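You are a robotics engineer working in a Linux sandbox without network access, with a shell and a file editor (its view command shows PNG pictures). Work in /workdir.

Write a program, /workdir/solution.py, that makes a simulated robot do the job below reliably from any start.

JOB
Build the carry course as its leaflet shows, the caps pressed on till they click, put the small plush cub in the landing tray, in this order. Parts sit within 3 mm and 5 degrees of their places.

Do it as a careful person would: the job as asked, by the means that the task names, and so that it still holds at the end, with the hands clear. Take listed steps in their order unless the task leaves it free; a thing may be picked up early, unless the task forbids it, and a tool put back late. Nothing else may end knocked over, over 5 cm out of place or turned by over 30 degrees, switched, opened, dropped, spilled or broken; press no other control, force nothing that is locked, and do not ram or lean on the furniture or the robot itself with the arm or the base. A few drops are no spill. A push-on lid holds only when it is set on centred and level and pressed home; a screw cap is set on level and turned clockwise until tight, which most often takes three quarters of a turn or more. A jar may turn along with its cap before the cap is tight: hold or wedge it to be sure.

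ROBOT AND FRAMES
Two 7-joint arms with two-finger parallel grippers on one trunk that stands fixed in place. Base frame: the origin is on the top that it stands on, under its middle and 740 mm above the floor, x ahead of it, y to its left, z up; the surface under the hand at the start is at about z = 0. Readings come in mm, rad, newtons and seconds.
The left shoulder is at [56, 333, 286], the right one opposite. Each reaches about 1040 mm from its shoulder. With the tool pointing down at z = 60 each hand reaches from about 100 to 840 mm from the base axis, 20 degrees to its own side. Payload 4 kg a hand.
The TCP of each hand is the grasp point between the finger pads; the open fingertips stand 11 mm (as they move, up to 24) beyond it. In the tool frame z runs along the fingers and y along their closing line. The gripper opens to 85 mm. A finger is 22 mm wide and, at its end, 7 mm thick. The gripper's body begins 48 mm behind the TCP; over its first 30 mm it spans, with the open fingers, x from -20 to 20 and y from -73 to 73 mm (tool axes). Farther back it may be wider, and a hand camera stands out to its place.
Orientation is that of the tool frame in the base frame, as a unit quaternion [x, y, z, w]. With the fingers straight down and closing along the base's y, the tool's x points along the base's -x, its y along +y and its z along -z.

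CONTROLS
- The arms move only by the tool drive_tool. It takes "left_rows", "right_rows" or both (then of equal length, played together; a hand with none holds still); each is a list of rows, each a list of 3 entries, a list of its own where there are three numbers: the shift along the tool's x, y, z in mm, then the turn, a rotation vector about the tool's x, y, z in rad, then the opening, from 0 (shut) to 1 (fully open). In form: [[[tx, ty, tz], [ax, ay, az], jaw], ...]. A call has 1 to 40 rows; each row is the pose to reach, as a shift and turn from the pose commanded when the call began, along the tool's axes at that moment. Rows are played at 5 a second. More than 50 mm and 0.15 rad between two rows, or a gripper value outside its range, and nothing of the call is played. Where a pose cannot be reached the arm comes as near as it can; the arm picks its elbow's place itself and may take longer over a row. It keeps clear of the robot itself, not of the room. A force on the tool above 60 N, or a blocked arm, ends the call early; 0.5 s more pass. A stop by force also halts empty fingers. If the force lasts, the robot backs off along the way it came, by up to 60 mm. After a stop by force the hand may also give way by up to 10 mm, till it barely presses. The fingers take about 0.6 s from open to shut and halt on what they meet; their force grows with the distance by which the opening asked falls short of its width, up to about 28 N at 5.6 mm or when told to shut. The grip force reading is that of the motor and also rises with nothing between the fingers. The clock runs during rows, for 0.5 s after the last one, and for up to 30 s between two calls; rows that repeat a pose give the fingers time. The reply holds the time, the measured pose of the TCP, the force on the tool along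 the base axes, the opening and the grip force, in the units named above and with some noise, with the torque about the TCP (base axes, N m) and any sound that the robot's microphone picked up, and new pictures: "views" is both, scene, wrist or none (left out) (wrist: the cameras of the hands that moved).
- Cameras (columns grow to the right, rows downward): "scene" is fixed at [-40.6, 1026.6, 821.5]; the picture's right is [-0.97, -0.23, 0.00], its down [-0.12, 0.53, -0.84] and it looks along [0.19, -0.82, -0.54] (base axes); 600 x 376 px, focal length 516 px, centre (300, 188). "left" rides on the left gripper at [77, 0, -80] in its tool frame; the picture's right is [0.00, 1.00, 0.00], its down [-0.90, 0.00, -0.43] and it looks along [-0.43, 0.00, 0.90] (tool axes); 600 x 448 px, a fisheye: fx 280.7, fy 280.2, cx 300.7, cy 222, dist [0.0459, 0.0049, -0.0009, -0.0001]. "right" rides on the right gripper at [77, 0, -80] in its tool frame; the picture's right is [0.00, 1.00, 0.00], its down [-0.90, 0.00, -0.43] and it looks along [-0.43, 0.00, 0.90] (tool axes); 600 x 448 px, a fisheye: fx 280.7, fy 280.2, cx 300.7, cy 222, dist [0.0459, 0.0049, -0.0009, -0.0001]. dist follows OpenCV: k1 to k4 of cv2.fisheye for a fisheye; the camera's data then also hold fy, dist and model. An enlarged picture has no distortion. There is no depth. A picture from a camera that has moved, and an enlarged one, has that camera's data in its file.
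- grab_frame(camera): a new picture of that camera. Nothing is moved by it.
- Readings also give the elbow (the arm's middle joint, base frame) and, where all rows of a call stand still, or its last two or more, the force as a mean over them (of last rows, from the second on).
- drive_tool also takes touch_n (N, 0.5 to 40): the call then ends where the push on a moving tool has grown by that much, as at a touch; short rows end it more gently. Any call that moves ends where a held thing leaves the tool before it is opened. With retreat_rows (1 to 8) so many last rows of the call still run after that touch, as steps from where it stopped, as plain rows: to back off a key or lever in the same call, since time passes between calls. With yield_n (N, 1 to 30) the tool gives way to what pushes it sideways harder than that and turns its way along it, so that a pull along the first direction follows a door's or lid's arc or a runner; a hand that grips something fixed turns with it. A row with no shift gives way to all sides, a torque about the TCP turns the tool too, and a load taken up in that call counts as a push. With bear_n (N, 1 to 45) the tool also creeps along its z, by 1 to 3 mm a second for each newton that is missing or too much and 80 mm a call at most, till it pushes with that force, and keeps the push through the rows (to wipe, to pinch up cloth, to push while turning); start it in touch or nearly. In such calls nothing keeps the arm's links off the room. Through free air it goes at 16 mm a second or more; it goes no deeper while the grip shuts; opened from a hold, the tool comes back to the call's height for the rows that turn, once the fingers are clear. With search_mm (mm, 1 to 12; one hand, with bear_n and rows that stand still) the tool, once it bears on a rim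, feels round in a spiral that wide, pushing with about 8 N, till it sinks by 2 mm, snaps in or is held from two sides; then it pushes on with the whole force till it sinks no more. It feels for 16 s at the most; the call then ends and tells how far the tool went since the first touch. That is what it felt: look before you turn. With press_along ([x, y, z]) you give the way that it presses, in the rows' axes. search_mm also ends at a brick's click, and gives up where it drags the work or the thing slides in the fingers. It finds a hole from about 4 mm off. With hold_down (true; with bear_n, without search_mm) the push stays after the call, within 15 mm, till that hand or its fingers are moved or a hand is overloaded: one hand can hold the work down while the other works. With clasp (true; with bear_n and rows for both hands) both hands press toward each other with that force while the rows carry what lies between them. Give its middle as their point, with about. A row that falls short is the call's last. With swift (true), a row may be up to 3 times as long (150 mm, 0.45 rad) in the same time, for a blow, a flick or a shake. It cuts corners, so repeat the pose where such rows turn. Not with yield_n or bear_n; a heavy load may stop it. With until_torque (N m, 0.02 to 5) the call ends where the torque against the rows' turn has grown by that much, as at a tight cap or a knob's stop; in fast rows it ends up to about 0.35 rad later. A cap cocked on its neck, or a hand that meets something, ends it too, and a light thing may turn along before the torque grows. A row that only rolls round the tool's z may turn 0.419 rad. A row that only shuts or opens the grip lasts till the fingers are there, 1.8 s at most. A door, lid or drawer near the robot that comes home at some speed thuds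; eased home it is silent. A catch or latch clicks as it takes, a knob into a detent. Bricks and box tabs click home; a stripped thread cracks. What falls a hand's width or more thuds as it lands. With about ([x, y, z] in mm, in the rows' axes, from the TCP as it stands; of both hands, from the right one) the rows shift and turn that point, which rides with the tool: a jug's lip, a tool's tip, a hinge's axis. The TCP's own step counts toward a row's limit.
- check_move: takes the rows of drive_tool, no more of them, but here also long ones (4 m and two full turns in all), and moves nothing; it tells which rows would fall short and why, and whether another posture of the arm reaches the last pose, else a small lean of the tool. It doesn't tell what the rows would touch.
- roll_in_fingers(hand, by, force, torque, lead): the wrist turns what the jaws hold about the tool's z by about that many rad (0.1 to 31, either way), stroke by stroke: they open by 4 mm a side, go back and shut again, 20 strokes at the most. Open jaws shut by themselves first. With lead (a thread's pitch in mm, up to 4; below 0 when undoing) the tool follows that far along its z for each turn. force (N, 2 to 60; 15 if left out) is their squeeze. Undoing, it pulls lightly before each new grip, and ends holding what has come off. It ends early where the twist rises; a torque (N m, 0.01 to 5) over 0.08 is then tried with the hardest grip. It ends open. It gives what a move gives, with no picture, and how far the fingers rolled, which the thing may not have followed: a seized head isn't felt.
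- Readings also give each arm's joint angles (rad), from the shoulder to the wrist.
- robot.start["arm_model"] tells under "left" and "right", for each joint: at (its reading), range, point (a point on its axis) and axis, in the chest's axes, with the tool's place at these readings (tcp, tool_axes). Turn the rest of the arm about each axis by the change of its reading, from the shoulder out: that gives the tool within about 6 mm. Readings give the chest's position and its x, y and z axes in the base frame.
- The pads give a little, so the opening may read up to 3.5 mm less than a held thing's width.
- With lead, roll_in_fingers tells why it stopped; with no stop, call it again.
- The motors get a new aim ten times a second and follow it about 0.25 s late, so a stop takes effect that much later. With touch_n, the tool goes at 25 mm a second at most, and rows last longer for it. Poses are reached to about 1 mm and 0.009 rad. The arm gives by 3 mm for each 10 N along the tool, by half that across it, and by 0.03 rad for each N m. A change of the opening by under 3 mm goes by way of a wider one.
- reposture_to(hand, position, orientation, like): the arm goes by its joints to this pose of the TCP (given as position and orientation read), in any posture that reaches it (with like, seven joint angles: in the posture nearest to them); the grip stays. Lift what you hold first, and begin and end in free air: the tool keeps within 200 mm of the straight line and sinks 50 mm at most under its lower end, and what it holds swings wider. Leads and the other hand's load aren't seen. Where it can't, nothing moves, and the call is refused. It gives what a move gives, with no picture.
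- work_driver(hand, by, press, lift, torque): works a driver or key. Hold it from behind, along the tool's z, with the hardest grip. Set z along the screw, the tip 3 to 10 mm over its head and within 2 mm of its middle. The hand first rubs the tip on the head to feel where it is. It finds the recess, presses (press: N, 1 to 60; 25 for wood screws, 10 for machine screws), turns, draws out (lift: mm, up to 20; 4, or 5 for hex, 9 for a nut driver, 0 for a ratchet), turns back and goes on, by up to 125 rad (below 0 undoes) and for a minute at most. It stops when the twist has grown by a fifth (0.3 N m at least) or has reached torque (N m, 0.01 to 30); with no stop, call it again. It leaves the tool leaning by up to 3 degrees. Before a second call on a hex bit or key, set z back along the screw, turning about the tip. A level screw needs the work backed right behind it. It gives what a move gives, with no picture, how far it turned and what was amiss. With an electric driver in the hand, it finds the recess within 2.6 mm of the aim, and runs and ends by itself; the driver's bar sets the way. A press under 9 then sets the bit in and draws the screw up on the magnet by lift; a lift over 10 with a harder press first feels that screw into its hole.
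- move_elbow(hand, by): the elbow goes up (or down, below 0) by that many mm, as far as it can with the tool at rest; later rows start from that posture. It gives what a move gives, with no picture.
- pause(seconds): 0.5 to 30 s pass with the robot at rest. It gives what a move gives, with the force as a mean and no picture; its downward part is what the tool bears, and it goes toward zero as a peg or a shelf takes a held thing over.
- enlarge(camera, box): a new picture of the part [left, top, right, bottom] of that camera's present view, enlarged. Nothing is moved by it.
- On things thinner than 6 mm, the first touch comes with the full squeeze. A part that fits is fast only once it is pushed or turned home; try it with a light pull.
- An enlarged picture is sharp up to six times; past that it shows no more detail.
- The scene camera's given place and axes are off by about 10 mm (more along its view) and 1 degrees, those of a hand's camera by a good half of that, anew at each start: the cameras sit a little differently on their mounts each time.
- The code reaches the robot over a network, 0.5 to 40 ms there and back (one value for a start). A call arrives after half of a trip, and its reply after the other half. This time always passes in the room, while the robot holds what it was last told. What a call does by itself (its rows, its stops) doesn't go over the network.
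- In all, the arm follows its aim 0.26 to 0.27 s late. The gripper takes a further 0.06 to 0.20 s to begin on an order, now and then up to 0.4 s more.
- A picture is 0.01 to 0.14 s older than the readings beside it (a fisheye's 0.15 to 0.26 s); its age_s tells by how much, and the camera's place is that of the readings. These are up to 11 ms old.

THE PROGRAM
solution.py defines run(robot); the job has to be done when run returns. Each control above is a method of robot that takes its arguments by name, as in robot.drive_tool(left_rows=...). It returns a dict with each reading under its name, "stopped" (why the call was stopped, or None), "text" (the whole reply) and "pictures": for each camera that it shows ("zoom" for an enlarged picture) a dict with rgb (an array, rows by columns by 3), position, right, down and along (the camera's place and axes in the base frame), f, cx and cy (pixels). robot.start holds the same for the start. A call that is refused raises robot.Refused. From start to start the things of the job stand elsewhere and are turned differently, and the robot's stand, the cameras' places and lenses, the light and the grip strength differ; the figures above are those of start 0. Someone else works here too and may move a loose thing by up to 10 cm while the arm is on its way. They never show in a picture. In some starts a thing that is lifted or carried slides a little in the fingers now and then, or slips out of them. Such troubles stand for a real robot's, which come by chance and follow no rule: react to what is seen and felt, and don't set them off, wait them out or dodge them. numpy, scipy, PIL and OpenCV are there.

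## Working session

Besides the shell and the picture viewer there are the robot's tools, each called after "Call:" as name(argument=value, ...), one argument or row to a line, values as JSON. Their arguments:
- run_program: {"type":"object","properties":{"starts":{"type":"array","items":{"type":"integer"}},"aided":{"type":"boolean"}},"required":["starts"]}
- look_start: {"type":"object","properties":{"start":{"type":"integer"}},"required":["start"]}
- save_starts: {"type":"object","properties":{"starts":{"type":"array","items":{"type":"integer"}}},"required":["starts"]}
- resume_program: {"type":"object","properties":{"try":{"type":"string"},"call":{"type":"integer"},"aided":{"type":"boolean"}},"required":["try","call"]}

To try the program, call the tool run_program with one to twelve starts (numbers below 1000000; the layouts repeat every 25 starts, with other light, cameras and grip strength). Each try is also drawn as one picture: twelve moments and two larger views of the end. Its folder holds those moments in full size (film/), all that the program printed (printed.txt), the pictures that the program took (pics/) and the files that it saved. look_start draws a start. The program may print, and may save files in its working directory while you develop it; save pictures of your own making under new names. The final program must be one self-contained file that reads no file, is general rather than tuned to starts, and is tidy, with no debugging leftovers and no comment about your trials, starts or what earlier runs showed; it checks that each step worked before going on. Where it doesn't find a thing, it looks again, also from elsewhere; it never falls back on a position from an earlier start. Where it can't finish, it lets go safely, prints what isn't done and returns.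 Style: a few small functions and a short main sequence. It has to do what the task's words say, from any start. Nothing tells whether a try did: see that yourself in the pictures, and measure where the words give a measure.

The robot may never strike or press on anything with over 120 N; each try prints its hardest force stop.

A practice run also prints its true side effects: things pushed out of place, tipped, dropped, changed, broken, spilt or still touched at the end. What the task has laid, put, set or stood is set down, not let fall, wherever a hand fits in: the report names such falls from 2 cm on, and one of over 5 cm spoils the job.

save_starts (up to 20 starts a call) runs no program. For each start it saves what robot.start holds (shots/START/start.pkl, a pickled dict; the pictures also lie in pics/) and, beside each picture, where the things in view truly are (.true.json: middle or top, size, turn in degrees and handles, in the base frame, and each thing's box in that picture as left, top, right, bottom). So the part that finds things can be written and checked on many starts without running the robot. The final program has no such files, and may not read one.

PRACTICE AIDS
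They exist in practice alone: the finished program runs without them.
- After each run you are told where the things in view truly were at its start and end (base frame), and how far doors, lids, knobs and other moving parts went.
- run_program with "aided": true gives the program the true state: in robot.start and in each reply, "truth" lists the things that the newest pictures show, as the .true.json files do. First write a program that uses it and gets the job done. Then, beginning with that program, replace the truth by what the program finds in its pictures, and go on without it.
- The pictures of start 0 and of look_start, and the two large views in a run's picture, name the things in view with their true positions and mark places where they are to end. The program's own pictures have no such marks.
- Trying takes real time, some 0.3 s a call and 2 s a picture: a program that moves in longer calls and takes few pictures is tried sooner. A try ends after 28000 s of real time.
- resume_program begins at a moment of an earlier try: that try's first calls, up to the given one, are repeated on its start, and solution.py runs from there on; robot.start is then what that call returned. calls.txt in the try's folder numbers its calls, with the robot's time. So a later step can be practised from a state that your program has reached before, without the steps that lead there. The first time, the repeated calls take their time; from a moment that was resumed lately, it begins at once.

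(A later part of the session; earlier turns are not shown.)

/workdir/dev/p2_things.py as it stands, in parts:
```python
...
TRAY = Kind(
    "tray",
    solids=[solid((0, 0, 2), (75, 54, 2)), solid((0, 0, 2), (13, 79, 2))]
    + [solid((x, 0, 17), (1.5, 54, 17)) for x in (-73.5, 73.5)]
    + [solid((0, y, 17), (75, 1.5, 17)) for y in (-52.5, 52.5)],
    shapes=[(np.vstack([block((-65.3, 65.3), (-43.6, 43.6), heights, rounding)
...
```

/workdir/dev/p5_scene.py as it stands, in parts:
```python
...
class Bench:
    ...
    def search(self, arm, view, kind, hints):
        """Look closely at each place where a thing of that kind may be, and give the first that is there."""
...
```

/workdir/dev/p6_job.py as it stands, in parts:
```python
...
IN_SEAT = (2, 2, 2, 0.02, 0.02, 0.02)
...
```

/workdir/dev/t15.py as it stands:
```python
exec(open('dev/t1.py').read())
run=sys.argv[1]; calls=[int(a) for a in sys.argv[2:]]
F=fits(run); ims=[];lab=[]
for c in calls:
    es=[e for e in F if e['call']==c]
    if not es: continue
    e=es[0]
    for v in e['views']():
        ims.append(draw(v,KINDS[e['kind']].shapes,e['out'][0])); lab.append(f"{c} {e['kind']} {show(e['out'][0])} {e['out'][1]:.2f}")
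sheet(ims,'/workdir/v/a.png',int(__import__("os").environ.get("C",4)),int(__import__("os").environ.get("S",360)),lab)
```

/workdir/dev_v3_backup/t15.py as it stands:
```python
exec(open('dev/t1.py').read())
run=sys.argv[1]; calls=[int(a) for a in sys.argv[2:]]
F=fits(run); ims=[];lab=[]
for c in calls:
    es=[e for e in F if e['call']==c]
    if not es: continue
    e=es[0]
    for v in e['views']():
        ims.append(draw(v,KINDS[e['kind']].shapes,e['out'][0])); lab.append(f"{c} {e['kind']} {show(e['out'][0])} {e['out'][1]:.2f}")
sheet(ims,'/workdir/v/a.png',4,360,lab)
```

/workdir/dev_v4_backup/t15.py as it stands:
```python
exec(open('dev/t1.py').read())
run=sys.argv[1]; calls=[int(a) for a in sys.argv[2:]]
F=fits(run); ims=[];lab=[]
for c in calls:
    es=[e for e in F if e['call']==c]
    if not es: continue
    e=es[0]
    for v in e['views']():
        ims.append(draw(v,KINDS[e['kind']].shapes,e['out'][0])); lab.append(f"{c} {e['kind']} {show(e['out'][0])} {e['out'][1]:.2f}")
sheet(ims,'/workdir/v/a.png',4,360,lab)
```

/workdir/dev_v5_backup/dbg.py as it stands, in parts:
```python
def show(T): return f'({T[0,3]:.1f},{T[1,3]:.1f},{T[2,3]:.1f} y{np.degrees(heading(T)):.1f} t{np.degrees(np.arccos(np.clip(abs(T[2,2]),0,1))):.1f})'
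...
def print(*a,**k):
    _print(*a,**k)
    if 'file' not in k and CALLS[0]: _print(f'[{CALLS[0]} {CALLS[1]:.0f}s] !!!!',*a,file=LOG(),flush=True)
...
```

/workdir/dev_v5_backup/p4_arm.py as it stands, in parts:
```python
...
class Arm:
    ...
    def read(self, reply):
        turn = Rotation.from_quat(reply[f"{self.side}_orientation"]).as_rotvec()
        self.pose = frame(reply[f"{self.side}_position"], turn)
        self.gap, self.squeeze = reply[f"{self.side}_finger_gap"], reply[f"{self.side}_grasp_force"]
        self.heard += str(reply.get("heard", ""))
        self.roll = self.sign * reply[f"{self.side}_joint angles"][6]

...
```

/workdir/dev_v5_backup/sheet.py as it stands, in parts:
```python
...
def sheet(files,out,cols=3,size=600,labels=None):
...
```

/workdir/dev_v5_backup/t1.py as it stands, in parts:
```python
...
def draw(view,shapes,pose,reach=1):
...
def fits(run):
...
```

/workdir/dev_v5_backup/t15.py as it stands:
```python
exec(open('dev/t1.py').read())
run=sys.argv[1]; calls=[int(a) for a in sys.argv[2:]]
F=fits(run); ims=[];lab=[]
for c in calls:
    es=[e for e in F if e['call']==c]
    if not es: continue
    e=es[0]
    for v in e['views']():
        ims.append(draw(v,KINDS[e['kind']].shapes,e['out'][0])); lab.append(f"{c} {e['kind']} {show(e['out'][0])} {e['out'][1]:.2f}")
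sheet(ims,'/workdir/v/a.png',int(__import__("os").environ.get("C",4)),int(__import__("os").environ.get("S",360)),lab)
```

Call:
run_program(
  starts=[213,204,205,206,207,208,209,211,212,228,238,241],
)

```text
start 213: the program ran to its end; ended at 474 s after 335 calls; force stops 0; side effects: none; picture: runs/031_start213/film.png
truly, at the start (base frame, mm): hurdle post middle [400.0, 322.0, 69.0], turned -90.0 degrees; hurdle post middle [400.0, 258.0, 69.0], turned -90.0 degrees; striped crossbar middle [335.0, 357.0, 6.0], turned -175.0 degrees; landing tray middle [262.0, -352.0, 17.0], turned 15.0 degrees; post cap middle [206.0, 327.0, 11.0], turned 40.0 degrees; post cap middle [425.0, 204.0, 11.0], turned -123.0 degrees; small plush cub middle [320.0, 122.0, 36.0]; landing tray top [262.0, -352.0, 4.0], turned 15.0 degrees; course leaflet middle [579.0, -30.0, 133.0], turned -91.0 degrees; black lab book middle [630.0, 340.0, 7.0], turned -87.0 degrees
truly, at the end (base frame, mm): hurdle post middle [262.0, 0.0, 81.0], turned -121.0 degrees; hurdle post middle [378.0, 0.0, 81.0], turned -60.0 degrees; striped crossbar middle [320.0, 0.0, 127.0], turned -90.0 degrees; landing tray middle [320.0, -125.0, 33.0], turned -90.0 degrees; post cap middle [262.0, 0.0, 144.0], turned 40.0 degrees; post cap middle [378.0, 0.0, 144.0], turned -151.0 degrees; small plush cub middle [321.0, -122.0, 40.0]; landing tray top [320.0, -125.0, 20.0], turned -90.0 degrees
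The course is built and the cub lies in the tray.

start 204: the program ran to its end; ended at 467 s after 328 calls; force stops 0; side effects: none; picture: runs/031_start204/film.png
truly, at the start (base frame, mm): hurdle post middle [400.0, 322.0, 69.0], turned -90.0 degrees; hurdle post middle [400.0, 258.0, 69.0], turned -90.0 degrees; striped crossbar middle [257.0, 326.0, 6.0], turned 88.0 degrees; landing tray middle [300.0, -400.0, 17.0], turned 81.0 degrees; post cap middle [449.0, 292.0, 11.0], turned -12.0 degrees; post cap middle [402.0, 386.0, 11.0], turned 167.0 degrees; small plush cub middle [320.0, 122.0, 36.0]; landing tray top [300.0, -400.0, 4.0], turned 81.0 degrees; course leaflet middle [612.0, -20.0, 133.0], turned -88.0 degrees; black lab book middle [630.0, 340.0, 7.0], turned -87.0 degrees
truly, at the end (base frame, mm): hurdle post middle [262.0, 0.0, 81.0], turned -60.0 degrees; hurdle post middle [378.0, 0.0, 81.0], turned -60.0 degrees; striped crossbar middle [320.0, 0.0, 127.0], turned 90.0 degrees; landing tray middle [320.0, -125.0, 33.0], turned 90.0 degrees; post cap middle [378.0, 0.0, 144.0], turned -71.0 degrees; post cap middle [262.0, 0.0, 144.0], turned -163.0 degrees; small plush cub middle [320.0, -121.0, 40.0]; landing tray top [320.0, -125.0, 20.0], turned -90.0 degrees
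The course is built and the cub lies in the tray.

start 205: the program ran to its end; ended at 660 s after 426 calls; force stops 0; side effects: none; picture: runs/031_start205/film.png
truly, at the start (base frame, mm): hurdle post middle [400.0, 322.0, 69.0], turned -90.0 degrees; hurdle post middle [400.0, 258.0, 69.0], turned -90.0 degrees; striped crossbar middle [285.0, 349.0, 6.0], turned 16.0 degrees; landing tray middle [259.0, -415.0, 17.0], turned 9.0 degrees; post cap middle [83.0, 182.0, 11.0], turned 63.0 degrees; post cap middle [154.0, 363.0, 11.0], turned 167.0 degrees; small plush cub middle [320.0, 122.0, 36.0]; landing tray top [259.0, -415.0, 4.0], turned 9.0 degrees; course leaflet middle [532.0, -41.0, 133.0], turned -90.0 degrees; black lab book middle [630.0, 340.0, 7.0], turned -87.0 degrees
truly, at the end (base frame, mm): hurdle post middle [262.0, 0.0, 81.0], turned -120.0 degrees; hurdle post middle [378.0, 0.0, 81.0], turned -60.0 degrees; striped crossbar middle [319.0, 0.0, 127.0], turned -90.0 degrees; landing tray middle [319.0, -125.0, 33.0], turned -90.0 degrees; post cap middle [378.0, 0.0, 144.0], turned -27.0 degrees; post cap middle [262.0, 0.0, 144.0], turned -15.0 degrees; small plush cub middle [321.0, -120.0, 40.0]; landing tray top [319.0, -125.0, 20.0], turned -90.0 degrees
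the tray is not in the fingers; trying again
The course is built and the cub lies in the tray.

start 206: the program ran to its end; ended at 528 s after 361 calls; force stops 0; side effects: none; picture: runs/031_start206/film.png
truly, at the start (base frame, mm): hurdle post middle [400.0, 322.0, 69.0], turned -90.0 degrees; hurdle post middle [400.0, 258.0, 69.0], turned -90.0 degrees; striped crossbar middle [230.0, 329.0, 6.0], turned -174.0 degrees; landing tray middle [282.0, -354.0, 17.0], turned -170.0 degrees; post cap middle [324.0, 256.0, 11.0], turned 72.0 degrees; post cap middle [361.0, 401.0, 11.0], turned -53.0 degrees; small plush cub middle [320.0, 122.0, 36.0]; landing tray top [282.0, -354.0, 4.0], turned -170.0 degrees; course leaflet middle [578.0, -33.0, 133.0], turned -97.0 degrees; black lab book middle [630.0, 340.0, 7.0], turned -87.0 degrees
truly, at the end (base frame, mm): hurdle post middle [262.0, 0.0, 81.0], turned -150.0 degrees; hurdle post middle [378.0, 0.0, 81.0], turned -60.0 degrees; striped crossbar middle [320.0, 0.0, 127.0], turned 90.0 degrees; landing tray middle [320.0, -125.0, 33.0], turned 90.0 degrees; post cap middle [378.0, 0.0, 144.0], turned 101.0 degrees; post cap middle [262.0, 0.0, 144.0], turned 156.0 degrees; small plush cub middle [320.0, -121.0, 40.0]; landing tray top [320.0, -125.0, 20.0], turned -90.0 degrees
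the crossbar is no longer where it was; trying again
The course is built and the cub lies in the tray.

start 207: the program ran to its end; ended at 503 s after 364 calls; force stops 0; side effects: none; picture: runs/031_start207/film.png
truly, at the start (base frame, mm): hurdle post middle [400.0, 322.0, 69.0], turned -90.0 degrees; hurdle post middle [400.0, 258.0, 69.0], turned -90.0 degrees; striped crossbar middle [312.0, 361.0, 6.0], turned -10.0 degrees; landing tray middle [317.0, -364.0, 17.0], turned 70.0 degrees; post cap middle [450.0, 242.0, 11.0], turned -94.0 degrees; post cap middle [443.0, 97.0, 11.0], turned -65.0 degrees; small plush cub middle [320.0, 122.0, 36.0]; landing tray top [317.0, -364.0, 4.0], turned 70.0 degrees; course leaflet middle [638.0, -68.0, 133.0], turned -92.0 degrees; black lab book middle [630.0, 340.0, 7.0], turned -87.0 degrees
truly, at the end (base frame, mm): hurdle post middle [262.0, 0.0, 81.0], turned -154.0 degrees; hurdle post middle [378.0, 0.0, 81.0], turned -67.0 degrees; striped crossbar middle [320.0, 0.0, 127.0], turned -90.0 degrees; landing tray middle [320.0, -125.0, 33.0], turned 90.0 degrees; post cap middle [262.0, 0.0, 144.0], turned -155.0 degrees; post cap middle [378.0, 0.0, 144.0], turned -125.0 degrees; small plush cub middle [320.0, -121.0, 40.0]; landing tray top [320.0, -125.0, 20.0], turned -90.0 degrees
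the tray is not in the fingers; trying again
The course is built and the cub lies in the tray.

start 208: the program ran to its end; ended at 477 s after 331 calls; force stops 0; side effects: none; picture: runs/031_start208/film.png
truly, at the start (base frame, mm): hurdle post middle [400.0, 322.0, 69.0], turned -90.0 degrees; hurdle post middle [400.0, 258.0, 69.0], turned -90.0 degrees; striped crossbar middle [216.0, 320.0, 6.0], turned -162.0 degrees; landing tray middle [353.0, -361.0, 17.0], turned 62.0 degrees; post cap middle [343.0, 258.0, 11.0], turned 18.0 degrees; post cap middle [300.0, 307.0, 11.0], turned -125.0 degrees; small plush cub middle [320.0, 122.0, 36.0]; landing tray top [353.0, -361.0, 4.0], turned 62.0 degrees; course leaflet middle [599.0, -30.0, 133.0], turned -89.0 degrees; black lab book middle [630.0, 340.0, 7.0], turned -87.0 degrees
truly, at the end (base frame, mm): hurdle post middle [262.0, 0.0, 81.0], turned -120.0 degrees; hurdle post middle [378.0, 0.0, 81.0], turned -60.0 degrees; striped crossbar middle [320.0, 0.0, 127.0], turned 90.0 degrees; landing tray middle [319.0, -125.0, 33.0], turned 90.0 degrees; post cap middle [378.0, 0.0, 144.0], turned 18.0 degrees; post cap middle [262.0, 0.0, 144.0], turned -125.0 degrees; small plush cub middle [321.0, -121.0, 40.0]; landing tray top [319.0, -125.0, 20.0], turned -90.0 degrees
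The course is built and the cub lies in the tray.

start 209: the program ran to its end; ended at 625 s after 424 calls; force stops 0; side effects: none; picture: runs/031_start209/film.png
truly, at the start (base frame, mm): hurdle post middle [300.0, 322.0, 69.0], turned -90.0 degrees; hurdle post middle [300.0, 258.0, 69.0], turned -90.0 degrees; striped crossbar middle [343.0, 286.0, 6.0], turned 174.0 degrees; landing tray middle [253.0, -417.0, 17.0], turned -17.0 degrees; post cap middle [390.0, 98.0, 11.0], turned -23.0 degrees; post cap middle [-21.0, 306.0, 11.0], turned -90.0 degrees; small plush cub middle [220.0, 122.0, 36.0]; landing tray top [253.0, -417.0, 4.0], turned -17.0 degrees; course leaflet middle [527.0, -64.0, 133.0], turned -90.0 degrees; black lab book middle [530.0, 340.0, 7.0], turned -87.0 degrees
truly, at the end (base frame, mm): hurdle post middle [162.0, 0.0, 81.0], turned -120.0 degrees; hurdle post middle [278.0, 0.0, 81.0], turned -60.0 degrees; striped crossbar middle [220.0, 1.0, 127.0], turned -90.0 degrees; landing tray middle [220.0, -125.0, 33.0], turned -90.0 degrees; post cap middle [278.0, 0.0, 144.0], turned -24.0 degrees; post cap middle [162.0, 0.0, 144.0], turned 0.0 degrees; small plush cub middle [221.0, -121.0, 40.0]; landing tray top [220.0, -125.0, 20.0], turned -90.0 degrees; white lab book middle [530.0, -450.0, 7.0], turned -94.0 degrees; black lab book middle [530.0, 340.0, 7.0], turned -87.0 degrees
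The course is built and the cub lies in the tray.

start 211: the program ran to its end; ended at 784 s after 510 calls; force stops 0; side effects: none; picture: runs/031_start211/film.png
truly, at the start (base frame, mm): hurdle post middle [400.0, 322.0, 69.0], turned -90.0 degrees; hurdle post middle [400.0, 258.0, 69.0], turned -90.0 degrees; striped crossbar middle [325.0, 306.0, 6.0], turned -173.0 degrees; landing tray middle [340.0, -381.0, 17.0], turned 150.0 degrees; post cap middle [398.0, 220.0, 12.0], turned 143.0 degrees; post cap middle [466.0, -28.0, 11.0], turned -55.0 degrees; small plush cub middle [320.0, 122.0, 36.0]; landing tray top [340.0, -381.0, 4.0], turned 150.0 degrees; black lab book middle [630.0, 340.0, 7.0], turned -87.0 degrees; course leaflet middle [639.0, -47.0, 133.0], turned -84.0 degrees
truly, at the end (base frame, mm): hurdle post middle [262.0, 0.0, 81.0], turned -60.0 degrees; hurdle post middle [378.0, 0.0, 81.0], turned -60.0 degrees; striped crossbar middle [320.0, 0.0, 127.0], turned -90.0 degrees; landing tray middle [320.0, -125.0, 33.0], turned 90.0 degrees; post cap middle [262.0, 0.0, 144.0], turned 61.0 degrees; post cap middle [378.0, 0.0, 144.0], turned -145.0 degrees; small plush cub middle [319.0, -121.0, 40.0]; landing tray top [320.0, -125.0, 20.0], turned -90.0 degrees
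the fingers met something on their way to the crossbar; trying again
The course is built and the cub lies in the tray.

start 212: the program ran to its end; ended at 886 s after 577 calls; force stops 0; side effects: none; picture: runs/031_start212/film.png
truly, at the start (base frame, mm): hurdle post middle [400.0, 322.0, 69.0], turned -90.0 degrees; hurdle post middle [400.0, 258.0, 69.0], turned -90.0 degrees; striped crossbar middle [210.0, 343.0, 6.0], turned 27.0 degrees; landing tray middle [351.0, -377.0, 17.0], turned 162.0 degrees; post cap middle [104.0, 143.0, 11.0], turned -42.0 degrees; post cap middle [439.0, 154.0, 11.0], turned -42.0 degrees; small plush cub middle [320.0, 122.0, 36.0]; landing tray top [351.0, -377.0, 4.0], turned 162.0 degrees; course leaflet middle [645.0, -44.0, 133.0], turned -92.0 degrees; black lab book middle [630.0, 340.0, 7.0], turned -87.0 degrees
truly, at the end (base frame, mm): hurdle post middle [262.0, 0.0, 81.0], turned -177.0 degrees; hurdle post middle [378.0, 0.0, 81.0], turned -60.0 degrees; striped crossbar middle [320.0, 0.0, 127.0], turned -90.0 degrees; landing tray middle [320.0, -125.0, 33.0], turned 90.0 degrees; post cap middle [262.0, 0.0, 144.0], turned 48.0 degrees; post cap middle [378.0, 0.0, 144.0], turned 146.0 degrees; small plush cub middle [320.0, -122.0, 40.0]; landing tray top [320.0, -125.0, 20.0], turned -90.0 degrees
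the post is not in the fingers; trying again
the cap is not in the fingers; trying again
the cap is not in the fingers; trying again
The course is built and the cub lies in the tray.

start 228: the program ran to its end; ended at 479 s after 337 calls; force stops 0; side effects: none; picture: runs/031_start228/film.png
truly, at the start (base frame, mm): hurdle post middle [300.0, 322.0, 69.0], turned -90.0 degrees; hurdle post middle [300.0, 258.0, 69.0], turned -90.0 degrees; striped crossbar middle [191.0, 366.0, 6.0], turned 132.0 degrees; landing tray middle [258.0, -345.0, 17.0], turned 22.0 degrees; post cap middle [337.0, 372.0, 11.0], turned 62.0 degrees; post cap middle [44.0, 110.0, 11.0], turned 164.0 degrees; small plush cub middle [220.0, 122.0, 36.0]; landing tray top [258.0, -345.0, 4.0], turned 22.0 degrees; course leaflet middle [542.0, -23.0, 133.0], turned -81.0 degrees; black lab book middle [530.0, 340.0, 7.0], turned -87.0 degrees
truly, at the end (base frame, mm): hurdle post middle [162.0, 0.0, 81.0], turned -120.0 degrees; hurdle post middle [278.0, -1.0, 81.0], turned -60.0 degrees; striped crossbar middle [220.0, 0.0, 127.0], turned 89.0 degrees; landing tray middle [218.0, -123.0, 43.0], turned 92.0 degrees; post cap middle [278.0, -1.0, 144.0], turned 2.0 degrees; post cap middle [162.0, 0.0, 144.0], turned -76.0 degrees; small plush cub middle [213.0, -121.0, 49.0]; landing tray top [219.0, -123.0, 30.0], turned 92.0 degrees; white lab book middle [530.0, -450.0, 7.0], turned -94.0 degrees; black lab book middle [530.0, 340.0, 7.0], turned -87.0 degrees
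The course is built and the cub lies in the tray.

start 238: the program ran to its end; ended at 608 s after 428 calls; force stops 0; side effects: none; picture: runs/031_start238/film.png
truly, at the start (base frame, mm): hurdle post middle [400.0, 322.0, 69.0], turned -90.0 degrees; hurdle post middle [400.0, 258.0, 69.0], turned -90.0 degrees; striped crossbar middle [335.0, 357.0, 6.0], turned -175.0 degrees; landing tray middle [262.0, -352.0, 17.0], turned 15.0 degrees; post cap middle [206.0, 327.0, 11.0], turned 40.0 degrees; post cap middle [425.0, 204.0, 11.0], turned -123.0 degrees; small plush cub middle [320.0, 122.0, 36.0]; landing tray top [262.0, -352.0, 4.0], turned 15.0 degrees; course leaflet middle [579.0, -30.0, 133.0], turned -91.0 degrees; black lab book middle [630.0, 340.0, 7.0], turned -87.0 degrees
truly, at the end (base frame, mm): hurdle post middle [262.0, 0.0, 81.0], turned -150.0 degrees; hurdle post middle [378.0, 0.0, 81.0], turned -60.0 degrees; striped crossbar middle [320.0, -1.0, 127.0], turned -90.0 degrees; landing tray middle [320.0, -125.0, 33.0], turned -90.0 degrees; post cap middle [262.0, 0.0, 144.0], turned 41.0 degrees; post cap middle [378.0, 0.0, 144.0], turned -143.0 degrees; small plush cub middle [320.0, -121.0, 40.0]; landing tray top [320.0, -125.0, 20.0], turned -90.0 degrees
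the cap is no longer where it was; trying again
the cap is not in the fingers; trying again
the cap is not in the fingers; trying again
The course is built and the cub lies in the tray.

start 241: the program ran to its end; ended at 529 s after 364 calls; force stops 0; side effects: none; picture: runs/031_start241/film.png
truly, at the start (base frame, mm): hurdle post middle [400.0, 322.0, 69.0], turned -90.0 degrees; hurdle post middle [400.0, 258.0, 69.0], turned -90.0 degrees; striped crossbar middle [71.0, 182.0, 6.0], turned 109.0 degrees; landing tray middle [239.0, -394.0, 17.0], turned 81.0 degrees; post cap middle [194.0, -38.0, 11.0], turned -23.0 degrees; post cap middle [231.0, 341.0, 11.0], turned 39.0 degrees; small plush cub middle [320.0, 122.0, 36.0]; landing tray top [239.0, -394.0, 4.0], turned 81.0 degrees; course leaflet middle [570.0, -58.0, 133.0], turned -103.0 degrees; black lab book middle [630.0, 340.0, 7.0], turned -87.0 degrees
truly, at the end (base frame, mm): hurdle post middle [262.0, 0.0, 81.0], turned -121.0 degrees; hurdle post middle [378.0, 0.0, 81.0], turned -60.0 degrees; striped crossbar middle [320.0, -1.0, 127.0], turned 90.0 degrees; landing tray middle [319.0, -125.0, 33.0], turned 90.0 degrees; post cap middle [262.0, 0.0, 144.0], turned 127.0 degrees; post cap middle [378.0, 0.0, 144.0], turned 40.0 degrees; small plush cub middle [321.0, -120.0, 40.0]; landing tray top [319.0, -125.0, 20.0], turned -90.0 degrees
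The course is built and the cub lies in the tray.
```

```bash
cd /workdir; N=$(awk '/located tray/{print NR; exit}' runs/031_start228/log.txt); sed -n "$N,\$p" runs/031_start228/log.txt | grep -v sight | cut -c1-220; ls runs/031_start228/film
```

```text
[268 366s] located tray (259.0,-345.8,2.3 y22.1 t0.8) 0.91 (258.1,-346.3,0.0 y22.0 t0.0) 0.65
[268 366s] offers [('right', 33, 7.8), ('left', 14, 5.9)]
[269 366s] chosen right 7.83 (193.0,-381.4,34.9 y112.0 t36.0) (228.7,-197.9,50.9 y-180.0 t36.0) 26
[273 374s]    drive right {'touch_n': 8} [205.8, -414.4, 83.9] F [-0.2, -0.5, -0.3] gap 25.6  
[275 375s] measure tray (258.1,-346.3,0.0 y22.0 t0.0) -> (259.6,-344.5,0.0 y22.6 t0.0) 0.46
[276 376s]    drive right {'touch_n': 6} [205.0, -404.5, 71.6] F [0.5, -1.0, -0.4] gap 25.6  
[277 379s]    drive right {'touch_n': 4} [194.0, -381.1, 34.6] F [0.2, 0.5, 0.3] gap 25.6  
[279 380s] measure tray (259.6,-344.5,0.0 y22.6 t0.0) -> (260.3,-344.1,0.0 y22.4 t0.0) 0.5
[280 382s] gripped (194.2,-381.2,34.7 y112.5 t36.1) 2.9 20.0 1.73
[284 388s]    drive right {'touch_n': 8} [229.7, -198.0, 109.9] F [0.2, -0.2, -0.6] gap 2.9  
[286 389s] measure tray (220.7,-124.4,75.4 y89.9 t0.2) -> (220.3,-124.4,74.6 y89.3 t1.1) 0.59
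[287 391s]    drive right {'touch_n': 6} [229.9, -198.2, 109.7] F [0.4, 0.9, -1.4] gap 2.9  
[288 393s]    drive right {'touch_n': 6} [229.9, -198.2, 75.5] F [-0.9, 0.1, -1.4] gap 2.9  
[288 393s] entry (230.3,-197.8,51.6 y-179.3 t35.0) (229.9,-198.2,75.5 y-179.1 t35.2)
[289 395s]    drive right {'touch_n': 6} [229.8, -197.8, 65.5] F [-0.6, -0.2, -1.2] gap 2.9 row 10 (right hand): the force on the tool changed by as much as was  
[290 398s]    drive right {'touch_n': 12} [228.1, -198.0, 58.0] F [-2.0, -0.3, 5.1] gap 3.0 row 8 (right hand): the force on the tool changed by as much as was a 
[293 400s] measure tray (221.3,-124.1,46.2 y90.0 t0.1) -> (222.1,-123.7,44.7 y89.5 t5.0) 0.42
[294 402s]    drive right {'touch_n': 6} [236.0, -196.9, 82.2] F [-0.7, 1.1, -1.3] gap 2.7  
[295 403s]    drive right {'touch_n': 6} [234.6, -196.0, 75.6] F [-0.4, -0.2, -1.1] gap 2.7  
[298 406s] entry (232.9,-197.3,53.6 y-178.8 t39.9) (232.7,-197.6,76.0 y-179.1 t40.2)
[299 408s]    drive right {'touch_n': 6} [231.6, -196.6, 66.8] F [-1.3, 1.0, 0.6] gap 3.3 row 10 (right hand): the force on the tool changed by as much as was  
[300 411s]    drive right {'touch_n': 12} [231.4, -197.0, 56.6] F [-3.0, 0.5, 6.5] gap 4.6 row 10 (right hand): the force on the tool changed by as much as was  
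[304 416s] measure tray (220.4,-124.4,16.0 y90.0 t0.0) -> (217.8,-122.1,17.4 y90.7 t2.2) 0.37
[304 416s] seated (217.8,-122.1,17.4 y90.7 t2.2)
[312 429s] offers [('right', 26, 11.0), ('left', 21, 11.2)]
[313 429s] chosen left 11.22 (223.3,117.1,56.0 y-84.0 t0.0) (219.5,-112.3,60.0 y89.9 t0.0) 85
[317 440s]    drive left {'touch_n': 8} [222.9, 116.5, 141.1] F [-0.3, -0.1, -0.1] gap 85.1  
[320 443s]    drive left {'touch_n': 6} [216.8, 114.0, 126.4] F [0.0, 0.1, 0.7] gap 85.1  
[321 447s]    drive left {'touch_n': 4} [217.1, 114.2, 55.1] F [0.3, 0.7, -0.4] gap 85.1  
[322 449s] gripped (217.3,114.3,55.7 y-84.0 t0.2) 13.3 8.8 0.07
[327 461s]    drive left {'touch_n': 8} [219.0, -112.7, 115.7] F [0.2, -0.3, 0.0] gap 12.7  
[328 462s]    drive left {'touch_n': 6} [218.8, -112.6, 104.2] F [-0.1, -0.1, 0.0] gap 12.7  
[329 465s]    drive left {'touch_n': 7} [219.0, -114.0, 63.2] F [-1.4, 0.7, 5.2] gap 12.7 row 10 (left hand): the force on the tool changed by as much as was a 
[333 470s] seated (210.0,-123.0,20.0 y-84.0 t0.0)
[333 470s] !!!! The course is built and the cub lies in the tray.
00_0s.png
01_33s.png
02_58s.png
03_83s.png
04_109s.png
05_136s.png
06_162s.png
07_209s.png
08_260s.png
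09_325s.png
10_404s.png
11_479s.png
```

View /workdir/runs/031_start228/film.png

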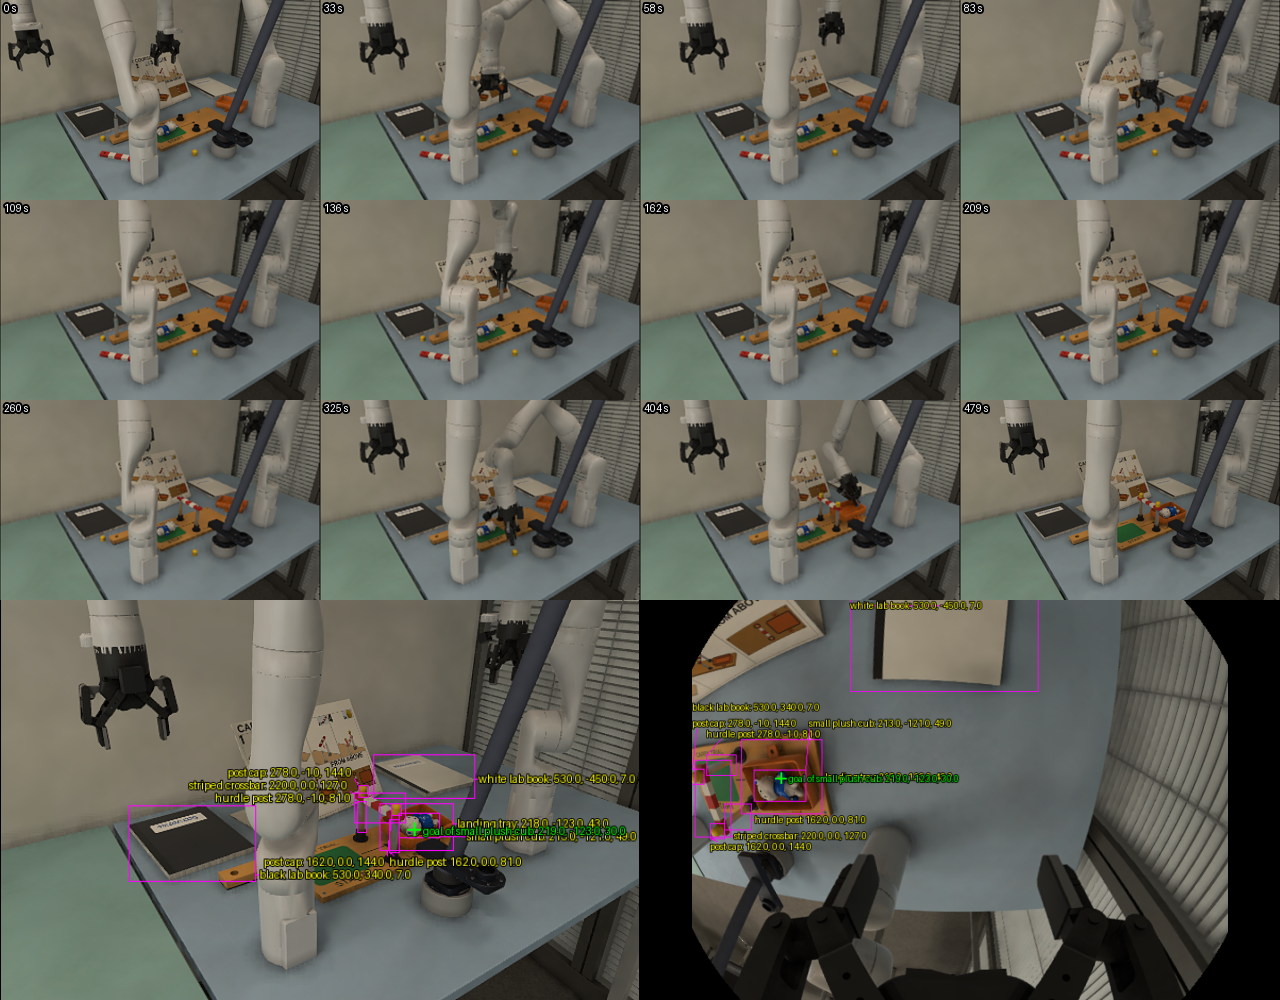

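```bash
cd /workdir; C=3 S=520 python3 dev/t15.py 031_start228 275 279 286 293 304; cp v/a.png v/b.png; python3 - <<'EOF'
import re,glob
import numpy as np
rows=[]
for f in sorted(glob.glob('/workdir/runs/0[23]*/log.txt')):
    L=open(f).read().split('\n')
    for i,l in enumerate(L):
        if 'measure tray' in l and i+1<len(L) and 'seated' in L[i+1]:
            prev=[m for m in L[max(0,i-8):i] if 'touch_n' in m][-1:]
            ent=[m for m in L[:i] if 'entry' in m][-1]
            hand=[m for m in L[:i] if 'measure tray' in m][-1]
            print(f.split('/')[-2], l.split('->')[1], '| hand',hand.split()[-1], '|', ent.split('entry')[1].split(') ')[0], re.search(r'\} (\[.*?\])',prev[0])[1] if prev else '', re.search(r"touch_n': (\d+)",prev[0])[1] if prev else '')
EOF
```

```text
022_start103  (219.9,-125.4,16.3 y-90.1 t0.7) 0.82 | hand 1.01 |  (224.6,-199.0,51.8 y0.0 t12.7 [224.1, -199.3, 54.3] 12
022_start113  (321.0,-124.3,15.5 y-90.0 t0.5) 0.6 | hand 0.87 |  (320.8,-198.7,53.8 y179.4 t2.4 [321.2, -199.2, 54.7] 6
022_start117  (320.5,-126.2,16.3 y90.1 t0.8) 0.67 | hand 0.78 |  (320.9,-199.8,50.2 y179.6 t12.4 [320.6, -199.3, 50.5] 6
022_start118  (320.8,-124.5,14.4 y89.8 t0.6) 0.64 | hand 0.86 |  (321.8,-199.2,49.3 y179.4 t1.3 [321.7, -198.9, 49.6] 6
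022_start119  (321.5,-125.0,15.6 y-89.7 t0.7) 0.58 | hand 0.84 |  (320.8,-199.1,48.5 y179.8 t1.1 [320.4, -198.6, 49.7] 6
022_start27  (318.7,-124.3,15.1 y89.7 t0.8) 0.63 | hand 0.85 |  (317.3,-198.7,50.7 y179.5 t1.3 [317.2, -199.0, 52.1] 6
022_start32  (321.2,-125.2,15.5 y-90.2 t0.6) 0.58 | hand 0.83 |  (319.8,-199.3,47.6 y179.5 t1.2 [320.5, -199.4, 48.4] 6
022_start40  (319.7,-123.8,15.5 y89.9 t0.6) 0.52 | hand 0.77 |  (322.1,-199.0,47.6 y179.2 t12.4 [322.2, -199.4, 49.5] 12
023_start134  (218.9,-123.7,15.3 y90.5 t0.4) 0.47 | hand 0.59 |  (224.8,-198.1,52.7 y179.8 t22.3 [225.6, -198.2, 52.6] 6
023_start136  (319.4,-126.0,15.4 y90.1 t0.5) 0.68 | hand 0.82 |  (323.0,-199.4,46.6 y179.3 t2.2 [322.1, -199.1, 46.7] 6
025_start54  (320.1,-126.1,15.5 y90.0 t0.9) 0.57 | hand 0.88 |  (321.0,-199.6,50.2 y179.5 t0.7 [321.8, -199.4, 50.1] 6
025_start56  (320.1,-124.3,16.8 y-89.9 t1.4) 0.59 | hand 0.73 |  (321.0,-198.6,51.8 y179.3 t1.8 [321.6, -199.0, 53.1] 6
025_start57  (318.8,-125.6,15.6 y89.6 t0.3) 0.55 | hand 0.92 |  (317.8,-199.2,47.7 y179.6 t1.0 [318.1, -199.1, 48.3] 6
025_start59  (219.4,-125.7,15.6 y90.2 t0.7) 0.55 | hand 0.61 |  (223.1,-199.9,50.6 y179.5 t23.9 [223.9, -199.5, 52.8] 12
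025_start60  (318.4,-125.3,16.0 y90.0 t0.7) 0.64 | hand 0.56 |  (338.5,-199.5,48.4 y179.5 t5.7 [339.1, -199.4, 50.8] 12
026_start153  (219.7,-125.9,14.4 y90.4 t1.2) 0.44 | hand 0.63 |  (229.0,-198.9,56.7 y-180.0 t34.6 [228.6, -198.8, 52.8] 6
026_start156  (320.4,-124.0,16.1 y-90.1 t1.5) 0.6 | hand 0.78 |  (321.2,-198.1,49.6 y179.0 t1.0 [321.4, -198.7, 50.2] 6
026_start159  (220.8,-124.8,15.4 y90.2 t0.7) 0.69 | hand 0.57 |  (223.3,-199.4,48.2 y179.5 t24.2 [224.3, -199.0, 50.4] 12
026_start161  (319.2,-125.8,15.2 y90.0 t0.4) 0.57 | hand 0.92 |  (319.5,-199.4,49.2 y179.5 t1.2 [320.2, -199.2, 48.9] 6
027_start153  (219.0,-126.5,15.8 y90.3 t0.4) 0.8 | hand 0.86 |  (220.2,-51.8,48.1 y-179.4 t0.9 [219.9, -51.5, 48.8] 6
028_start54  (319.3,-125.9,16.0 y89.9 t0.8) 0.67 | hand 0.77 |  (322.2,-200.1,48.5 y179.2 t13.8 [322.8, -199.5, 50.9] 12
028_start56  (319.7,-124.3,15.8 y89.7 t1.1) 0.55 | hand 0.62 |  (320.9,-198.7,62.8 y179.6 t2.6 [320.1, -198.9, 63.3] 6
028_start57  (319.1,-125.7,16.0 y90.4 t0.8) 0.68 | hand 0.92 |  (340.0,-199.6,50.4 y179.7 t1.1 [340.2, -199.2, 50.6] 6
028_start59  (220.0,-125.9,16.0 y89.7 t0.8) 0.67 | hand 0.83 |  (220.5,-199.8,49.1 y179.5 t12.6 [221.6, -199.0, 50.1] 6
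028_start60  (318.8,-125.7,15.5 y90.0 t0.3) 0.74 | hand 0.8 |  (339.4,-199.2,49.5 y179.7 t0.8 [339.3, -199.1, 49.5] 6
028_start62  (318.9,-124.3,16.0 y89.8 t1.2) 0.66 | hand 0.91 |  (318.9,-199.1,48.8 y179.4 t1.8 [319.2, -199.2, 49.9] 6
029_start63  (319.7,-124.5,16.4 y-89.7 t1.5) 0.59 | hand 0.84 |  (321.9,-198.1,52.4 y-179.9 t0.6 [321.6, -198.1, 49.9] 6
029_start64  (320.5,-123.7,15.3 y-89.7 t0.9) 0.54 | hand 0.75 |  (321.6,-197.9,51.9 y180.0 t0.4 [322.1, -198.2, 49.7] 6
029_start65  (321.3,-125.3,15.9 y90.1 t0.7) 0.51 | hand 0.73 |  (323.7,-199.3,49.9 y179.3 t12.5 [323.6, -199.2, 50.8] 6
029_start66  (319.8,-125.1,16.0 y90.1 t0.6) 0.62 | hand 0.73 |  (321.7,-199.2,48.3 y179.3 t12.4 [321.8, -199.4, 50.8] 12
029_start67  (320.8,-125.3,16.0 y89.9 t0.6) 0.6 | hand 0.76 |  (322.3,-199.4,56.9 y179.3 t12.1 [321.9, -198.9, 56.9] 6
030_start200  (320.0,-124.7,16.1 y-90.0 t1.3) 0.65 | hand 0.8 |  (319.7,-198.8,50.0 y179.3 t2.2 [319.5, -199.2, 50.8] 6
030_start201  (320.0,-125.5,16.9 y89.6 t1.2) 0.69 | hand 0.81 |  (318.9,-199.7,48.7 y179.4 t1.1 [319.8, -198.9, 49.3] 6
030_start202  (318.5,-125.4,16.2 y89.9 t1.2) 0.54 | hand 0.78 |  (319.4,-198.4,50.9 y-179.9 t0.8 [319.0, -198.4, 49.3] 6
030_start203  (220.7,-125.8,14.4 y90.9 t0.5) 0.6 | hand 0.45 |  (230.8,-200.0,54.0 y-179.4 t36.0 [230.7, -199.3, 54.3] 6
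030_start210  (320.1,-126.0,15.8 y89.7 t0.5) 0.67 | hand 0.81 |  (320.7,-199.5,49.2 y179.4 t0.9 [320.3, -198.7, 48.7] 6
030_start213  (319.3,-126.5,15.3 y-90.0 t0.6) 0.69 | hand 0.95 |  (318.2,-199.9,48.4 y179.7 t0.9 [318.4, -199.4, 48.8] 6
030_start214  (319.3,-126.0,15.7 y-90.2 t0.4) 0.68 | hand 0.74 |  (319.4,-199.7,49.9 y179.4 t1.0 [319.4, -199.1, 50.3] 6
030_start215  (320.3,-125.6,16.1 y89.9 t0.8) 0.71 | hand 0.9 |  (322.0,-199.8,49.6 y179.4 t12.5 [322.1, -199.6, 50.6] 6
030_start216  (319.1,-125.2,15.6 y90.0 t0.7) 0.67 | hand 0.71 |  (322.0,-199.2,49.2 y179.3 t12.7 [321.8, -199.5, 50.5] 6
030_start217  (321.2,-125.0,16.2 y90.3 t0.8) 0.66 | hand 0.77 |  (323.1,-199.3,49.1 y179.6 t12.5 [323.1, -199.1, 51.4] 12
030_start218  (318.9,-123.7,15.3 y90.1 t0.7) 0.61 | hand 0.76 |  (321.1,-197.9,50.7 y-179.9 t0.3 [320.5, -198.4, 49.3] 6
030_start219  (319.2,-124.6,15.2 y-89.4 t1.0) 0.7 | hand 0.89 |  (320.3,-198.2,53.1 y179.9 t1.1 [320.8, -198.6, 49.8] 6
031_start204  (321.4,-126.2,16.2 y90.0 t1.2) 0.59 | hand 0.82 |  (321.1,-199.4,47.4 y179.4 t1.0 [322.1, -199.3, 47.9] 6
031_start205  (319.9,-125.5,16.1 y-90.2 t1.5) 0.57 | hand 0.79 |  (319.3,-199.8,51.4 y179.4 t1.0 [319.0, -199.1, 51.8] 6
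031_start206  (320.8,-125.2,15.4 y-89.9 t1.0) 0.6 | hand 0.97 |  (320.0,-199.2,48.9 y179.7 t1.0 [320.1, -199.3, 49.4] 6
031_start207  (320.5,-123.0,15.7 y90.2 t0.8) 0.75 | hand 0.8 |  (340.5,-197.1,50.7 y-179.7 t0.3 [340.7, -198.0, 48.9] 6
031_start208  (320.0,-124.9,15.5 y90.1 t0.8) 0.69 | hand 0.96 |  (319.9,-198.8,52.1 y-179.9 t1.2 [319.9, -198.6, 49.2] 6
031_start209  (221.0,-126.2,15.8 y89.9 t0.8) 0.55 | hand 0.8 |  (220.8,-199.9,51.9 y179.3 t12.4 [221.8, -199.5, 52.7] 6
031_start211  (320.4,-124.2,16.4 y90.3 t1.7) 0.55 | hand 0.78 |  (321.4,-197.9,52.0 y-179.9 t0.5 [321.5, -198.0, 49.7] 6
031_start212  (319.3,-125.1,15.0 y89.8 t0.7) 0.53 | hand 0.87 |  (319.8,-198.7,50.5 y179.4 t1.0 [319.8, -198.9, 49.6] 6
031_start213  (320.2,-126.4,15.3 y-90.1 t0.4) 0.69 | hand 0.96 |  (318.8,-199.8,48.6 y179.8 t0.8 [319.3, -199.2, 49.2] 6
031_start228  (217.8,-122.1,17.4 y90.7 t2.2) 0.37 | hand 0.42 |  (232.9,-197.3,53.6 y-178.8 t39.9 [231.4, -197.0, 56.6] 12
031_start238  (321.0,-123.8,15.7 y-89.8 t0.3) 0.52 | hand 0.81 |  (320.2,-198.2,50.7 y-179.9 t0.5 [321.0, -198.0, 48.9] 6
031_start241  (320.0,-126.4,16.1 y90.0 t0.8) 0.6 | hand 0.81 |  (322.2,-199.5,48.3 y179.5 t12.4 [322.6, -199.6, 50.1] 12
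```

View /workdir/v/b.png

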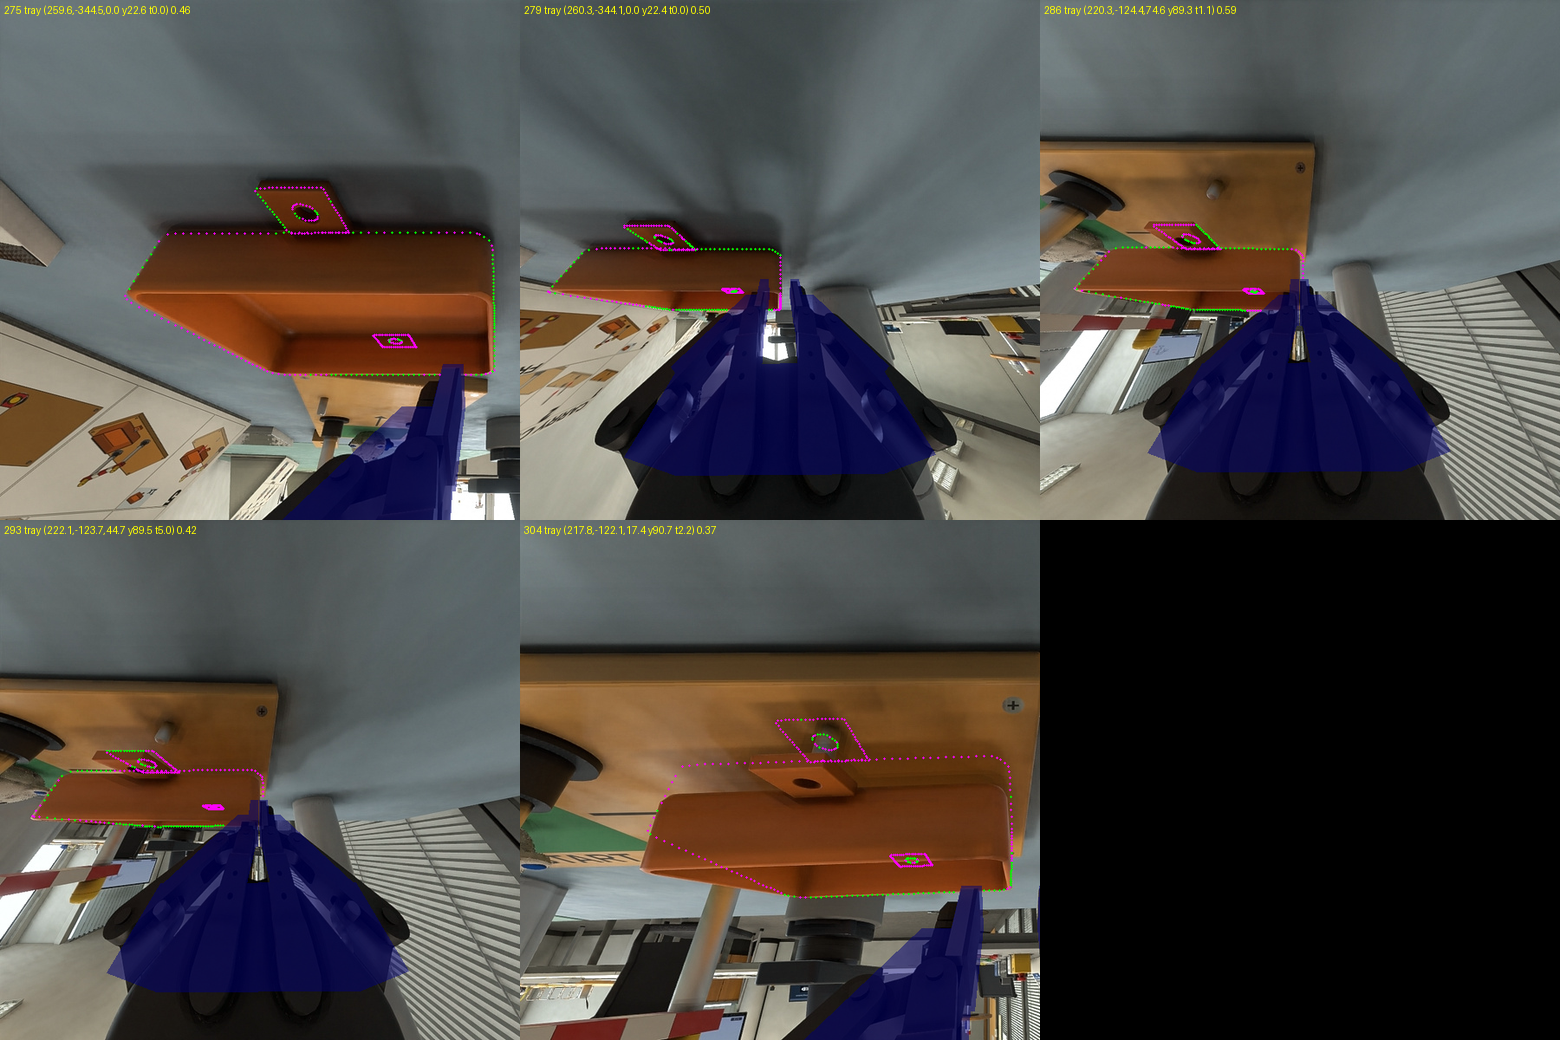

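```bash
cd /workdir; cat > dev/stats.py <<'EOF'
import re,glob,sys,collections
import numpy as np
S=collections.defaultdict(list); E=collections.defaultdict(list)
for f in sorted(sum((glob.glob(f'/workdir/runs/{a}*/log.txt') for a in sys.argv[1:]),[])):
    L=open(f).read().split('\n'); n=0
    for i,l in enumerate(L):
        if 'gripped' in l: n=0; tilt=l.split(' t')[1].split(')')[0]
        if 'entry' in l: n+=1
        if 'seated' in l and 'measure' in L[i-1]:
            k=L[i-1].split('measure ')[1].split()[0]; S[k].append((float(L[i-1].split()[-1]),f.split('/')[-2]))
            E[k].append((n,f.split('/')[-2],tilt))
for k in S:
    print(k,len(S[k]),'lowest',sorted(S[k])[:7]); print('   entries',collections.Counter(e[0] for e in E[k]),[e for e in E[k] if e[0]>1])
EOF
python3 dev/stats.py 022 023 025 026 027 028 029 03; cat dev/t4.py | head -40
```

```text
post 117 lowest [(0.44, '025_start56'), (0.69, '030_start216'), (0.7, '028_start57'), (0.7, '029_start65'), (0.7, '030_start213'), (0.71, '025_start57'), (0.71, '028_start56')]
   entries Counter({1: 112, 2: 4, 3: 1}) [(3, '025_start56', '0.1'), (2, '025_start56', '0.2'), (2, '029_start65', '0.1'), (2, '030_start213', '0.1'), (2, '030_start219', '0.2')]
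crossbar 55 lowest [(0.91, '022_start32'), (0.92, '030_start210'), (0.93, '022_start103'), (0.93, '022_start117'), (0.93, '022_start40'), (0.93, '023_start136'), (0.93, '026_start153')]
   entries Counter({1: 54, 2: 1}) [(2, '031_start207', '12.2')]
cap 79 lowest [(0.0, '030_start213'), (0.63, '030_start217'), (0.63, '030_start219'), (0.64, '030_start210'), (0.69, '030_start200'), (0.69, '030_start210'), (0.7, '023_start134')]
   entries Counter({1: 74, 2: 3, 3: 2}) [(2, '026_start156', '0.0'), (2, '026_start159', '36.0'), (3, '030_start202', '23.9'), (3, '031_start209', '24.0'), (2, '031_start241', '24.1')]
tray 55 lowest [(0.37, '031_start228'), (0.44, '026_start153'), (0.47, '023_start134'), (0.51, '029_start65'), (0.52, '022_start40'), (0.52, '031_start238'), (0.53, '031_start212')]
   entries Counter({1: 50, 2: 4, 3: 1}) [(2, '022_start40', '11.8'), (3, '025_start60', '7.5'), (2, '028_start56', '0.2'), (2, '028_start62', '7.2'), (2, '031_start228', '36.1')]
exec(open('dev/t1.py').read())
from col import truth
class Fake:
    Refused=ValueError
    def __init__(s,n): s.start=pickle.load(open(f'shots/{n}/start.pkl','rb'))
def setup(n,robot=None):
    b=Bench(robot or Fake(n)); T=truth(n)
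    bx=[t for t in T if 'cub' in t['name']][0]['centre'][0]; B=level(bx,0)
    for a in b.arms.values(): a.board=B
    b.things=[Thing(BOARD,B),Thing(HOLDER,level(bx+80,290,0,np.pi/2)),Thing(CUB,level(bx,125,16,np.pi/2))]
    b.things+=[Thing(BOOKS[0],level(bx+310,340,0,0.052)),Thing(BOOKS[1],level(bx+310,-450,0,-0.07))]
    b.things+=[Thing(POST,b.things[1].pose@h) for h in HOLDER_HOLES]
    for t in T:
        x,y,z=t['centre']; a=np.radians(t.get('yaw',0))
        if 'cap' in t['name']: b.things.append(Thing(CAP,level(x,y)))
        if 'bar' in t['name']: b.things.append(Thing(BAR,level(x,y,0,a+np.pi/2)))
        if 'tray' in t['name']: b.things.append(Thing(TRAY,level(x,y,0,a)))
        if 'leaf' in t['name']: b.things.append(Thing(LEAFLET,level(x,y,0,a+np.pi/2)@level(-96)))
    return b
if __name__=='__main__':
  for n in map(int,sys.argv[1:]):
    b=setup(n); print('start',n)
    for kind,seat in STEPS:
        th=b.waiting(kind)[0]; sol=b.solids(th); t=time.time(); out=[]
        for a in b.arms.values():
            P=plans(a,th,[a.board@seat@level(yaw=y) for y in kind.alike],sol); ok=None
            lo=next(l for l in LOOKOUTS if l[0]==a.side); S=downward(*lo[1:3],HIGH,lo[3])
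            for i,(c,g,o,e) in enumerate(P[:30]):
                p=th.pose@g
                r1=next(a.routes(S,hover(kind,p),a.roll_at(S),hand_balls(o),b.solids()),None)
                r2=next(a.routes(lifted(p),above_seat(kind,e@g),a.roll_at(p),loaded_balls(kind,g),sol),None)
                if r1 and r2: ok=f'{a.side[0]}{i} {c:.1f} {show(p)} o{o} h{max(q[2,3] for q in r2):.0f}'; break
            out.append(ok or f'{a.side[0]} none/{len(P)}')
        print('  ',kind.name,' | '.join(out),f'{time.time()-t:.0f}s')
        th.pose=a.board@seat; th.seated=True
```

```bash
cd /workdir; cat > dev/t30.py <<'EOF'
exec(open('dev/t1.py').read())
ims=[];lab=[]
for run in ('026_start153','030_start203','031_start238','031_start212','030_start202','031_start207'):
    es=[e for e in fits(run) if e['kind']=='tray' and tuple(e['slack'])==IN_SEAT]
    e=es[-1]; ims.append(draw(e['views']()[0],TRAY.shapes,e['out'][0])); lab.append(f"{run} {show(e['out'][0])} {e['out'][1]:.2f}")
sheet(ims,'/workdir/v/a.png',3,600,lab)
EOF
python3 dev/t30.py
```

```text
(no output)
```

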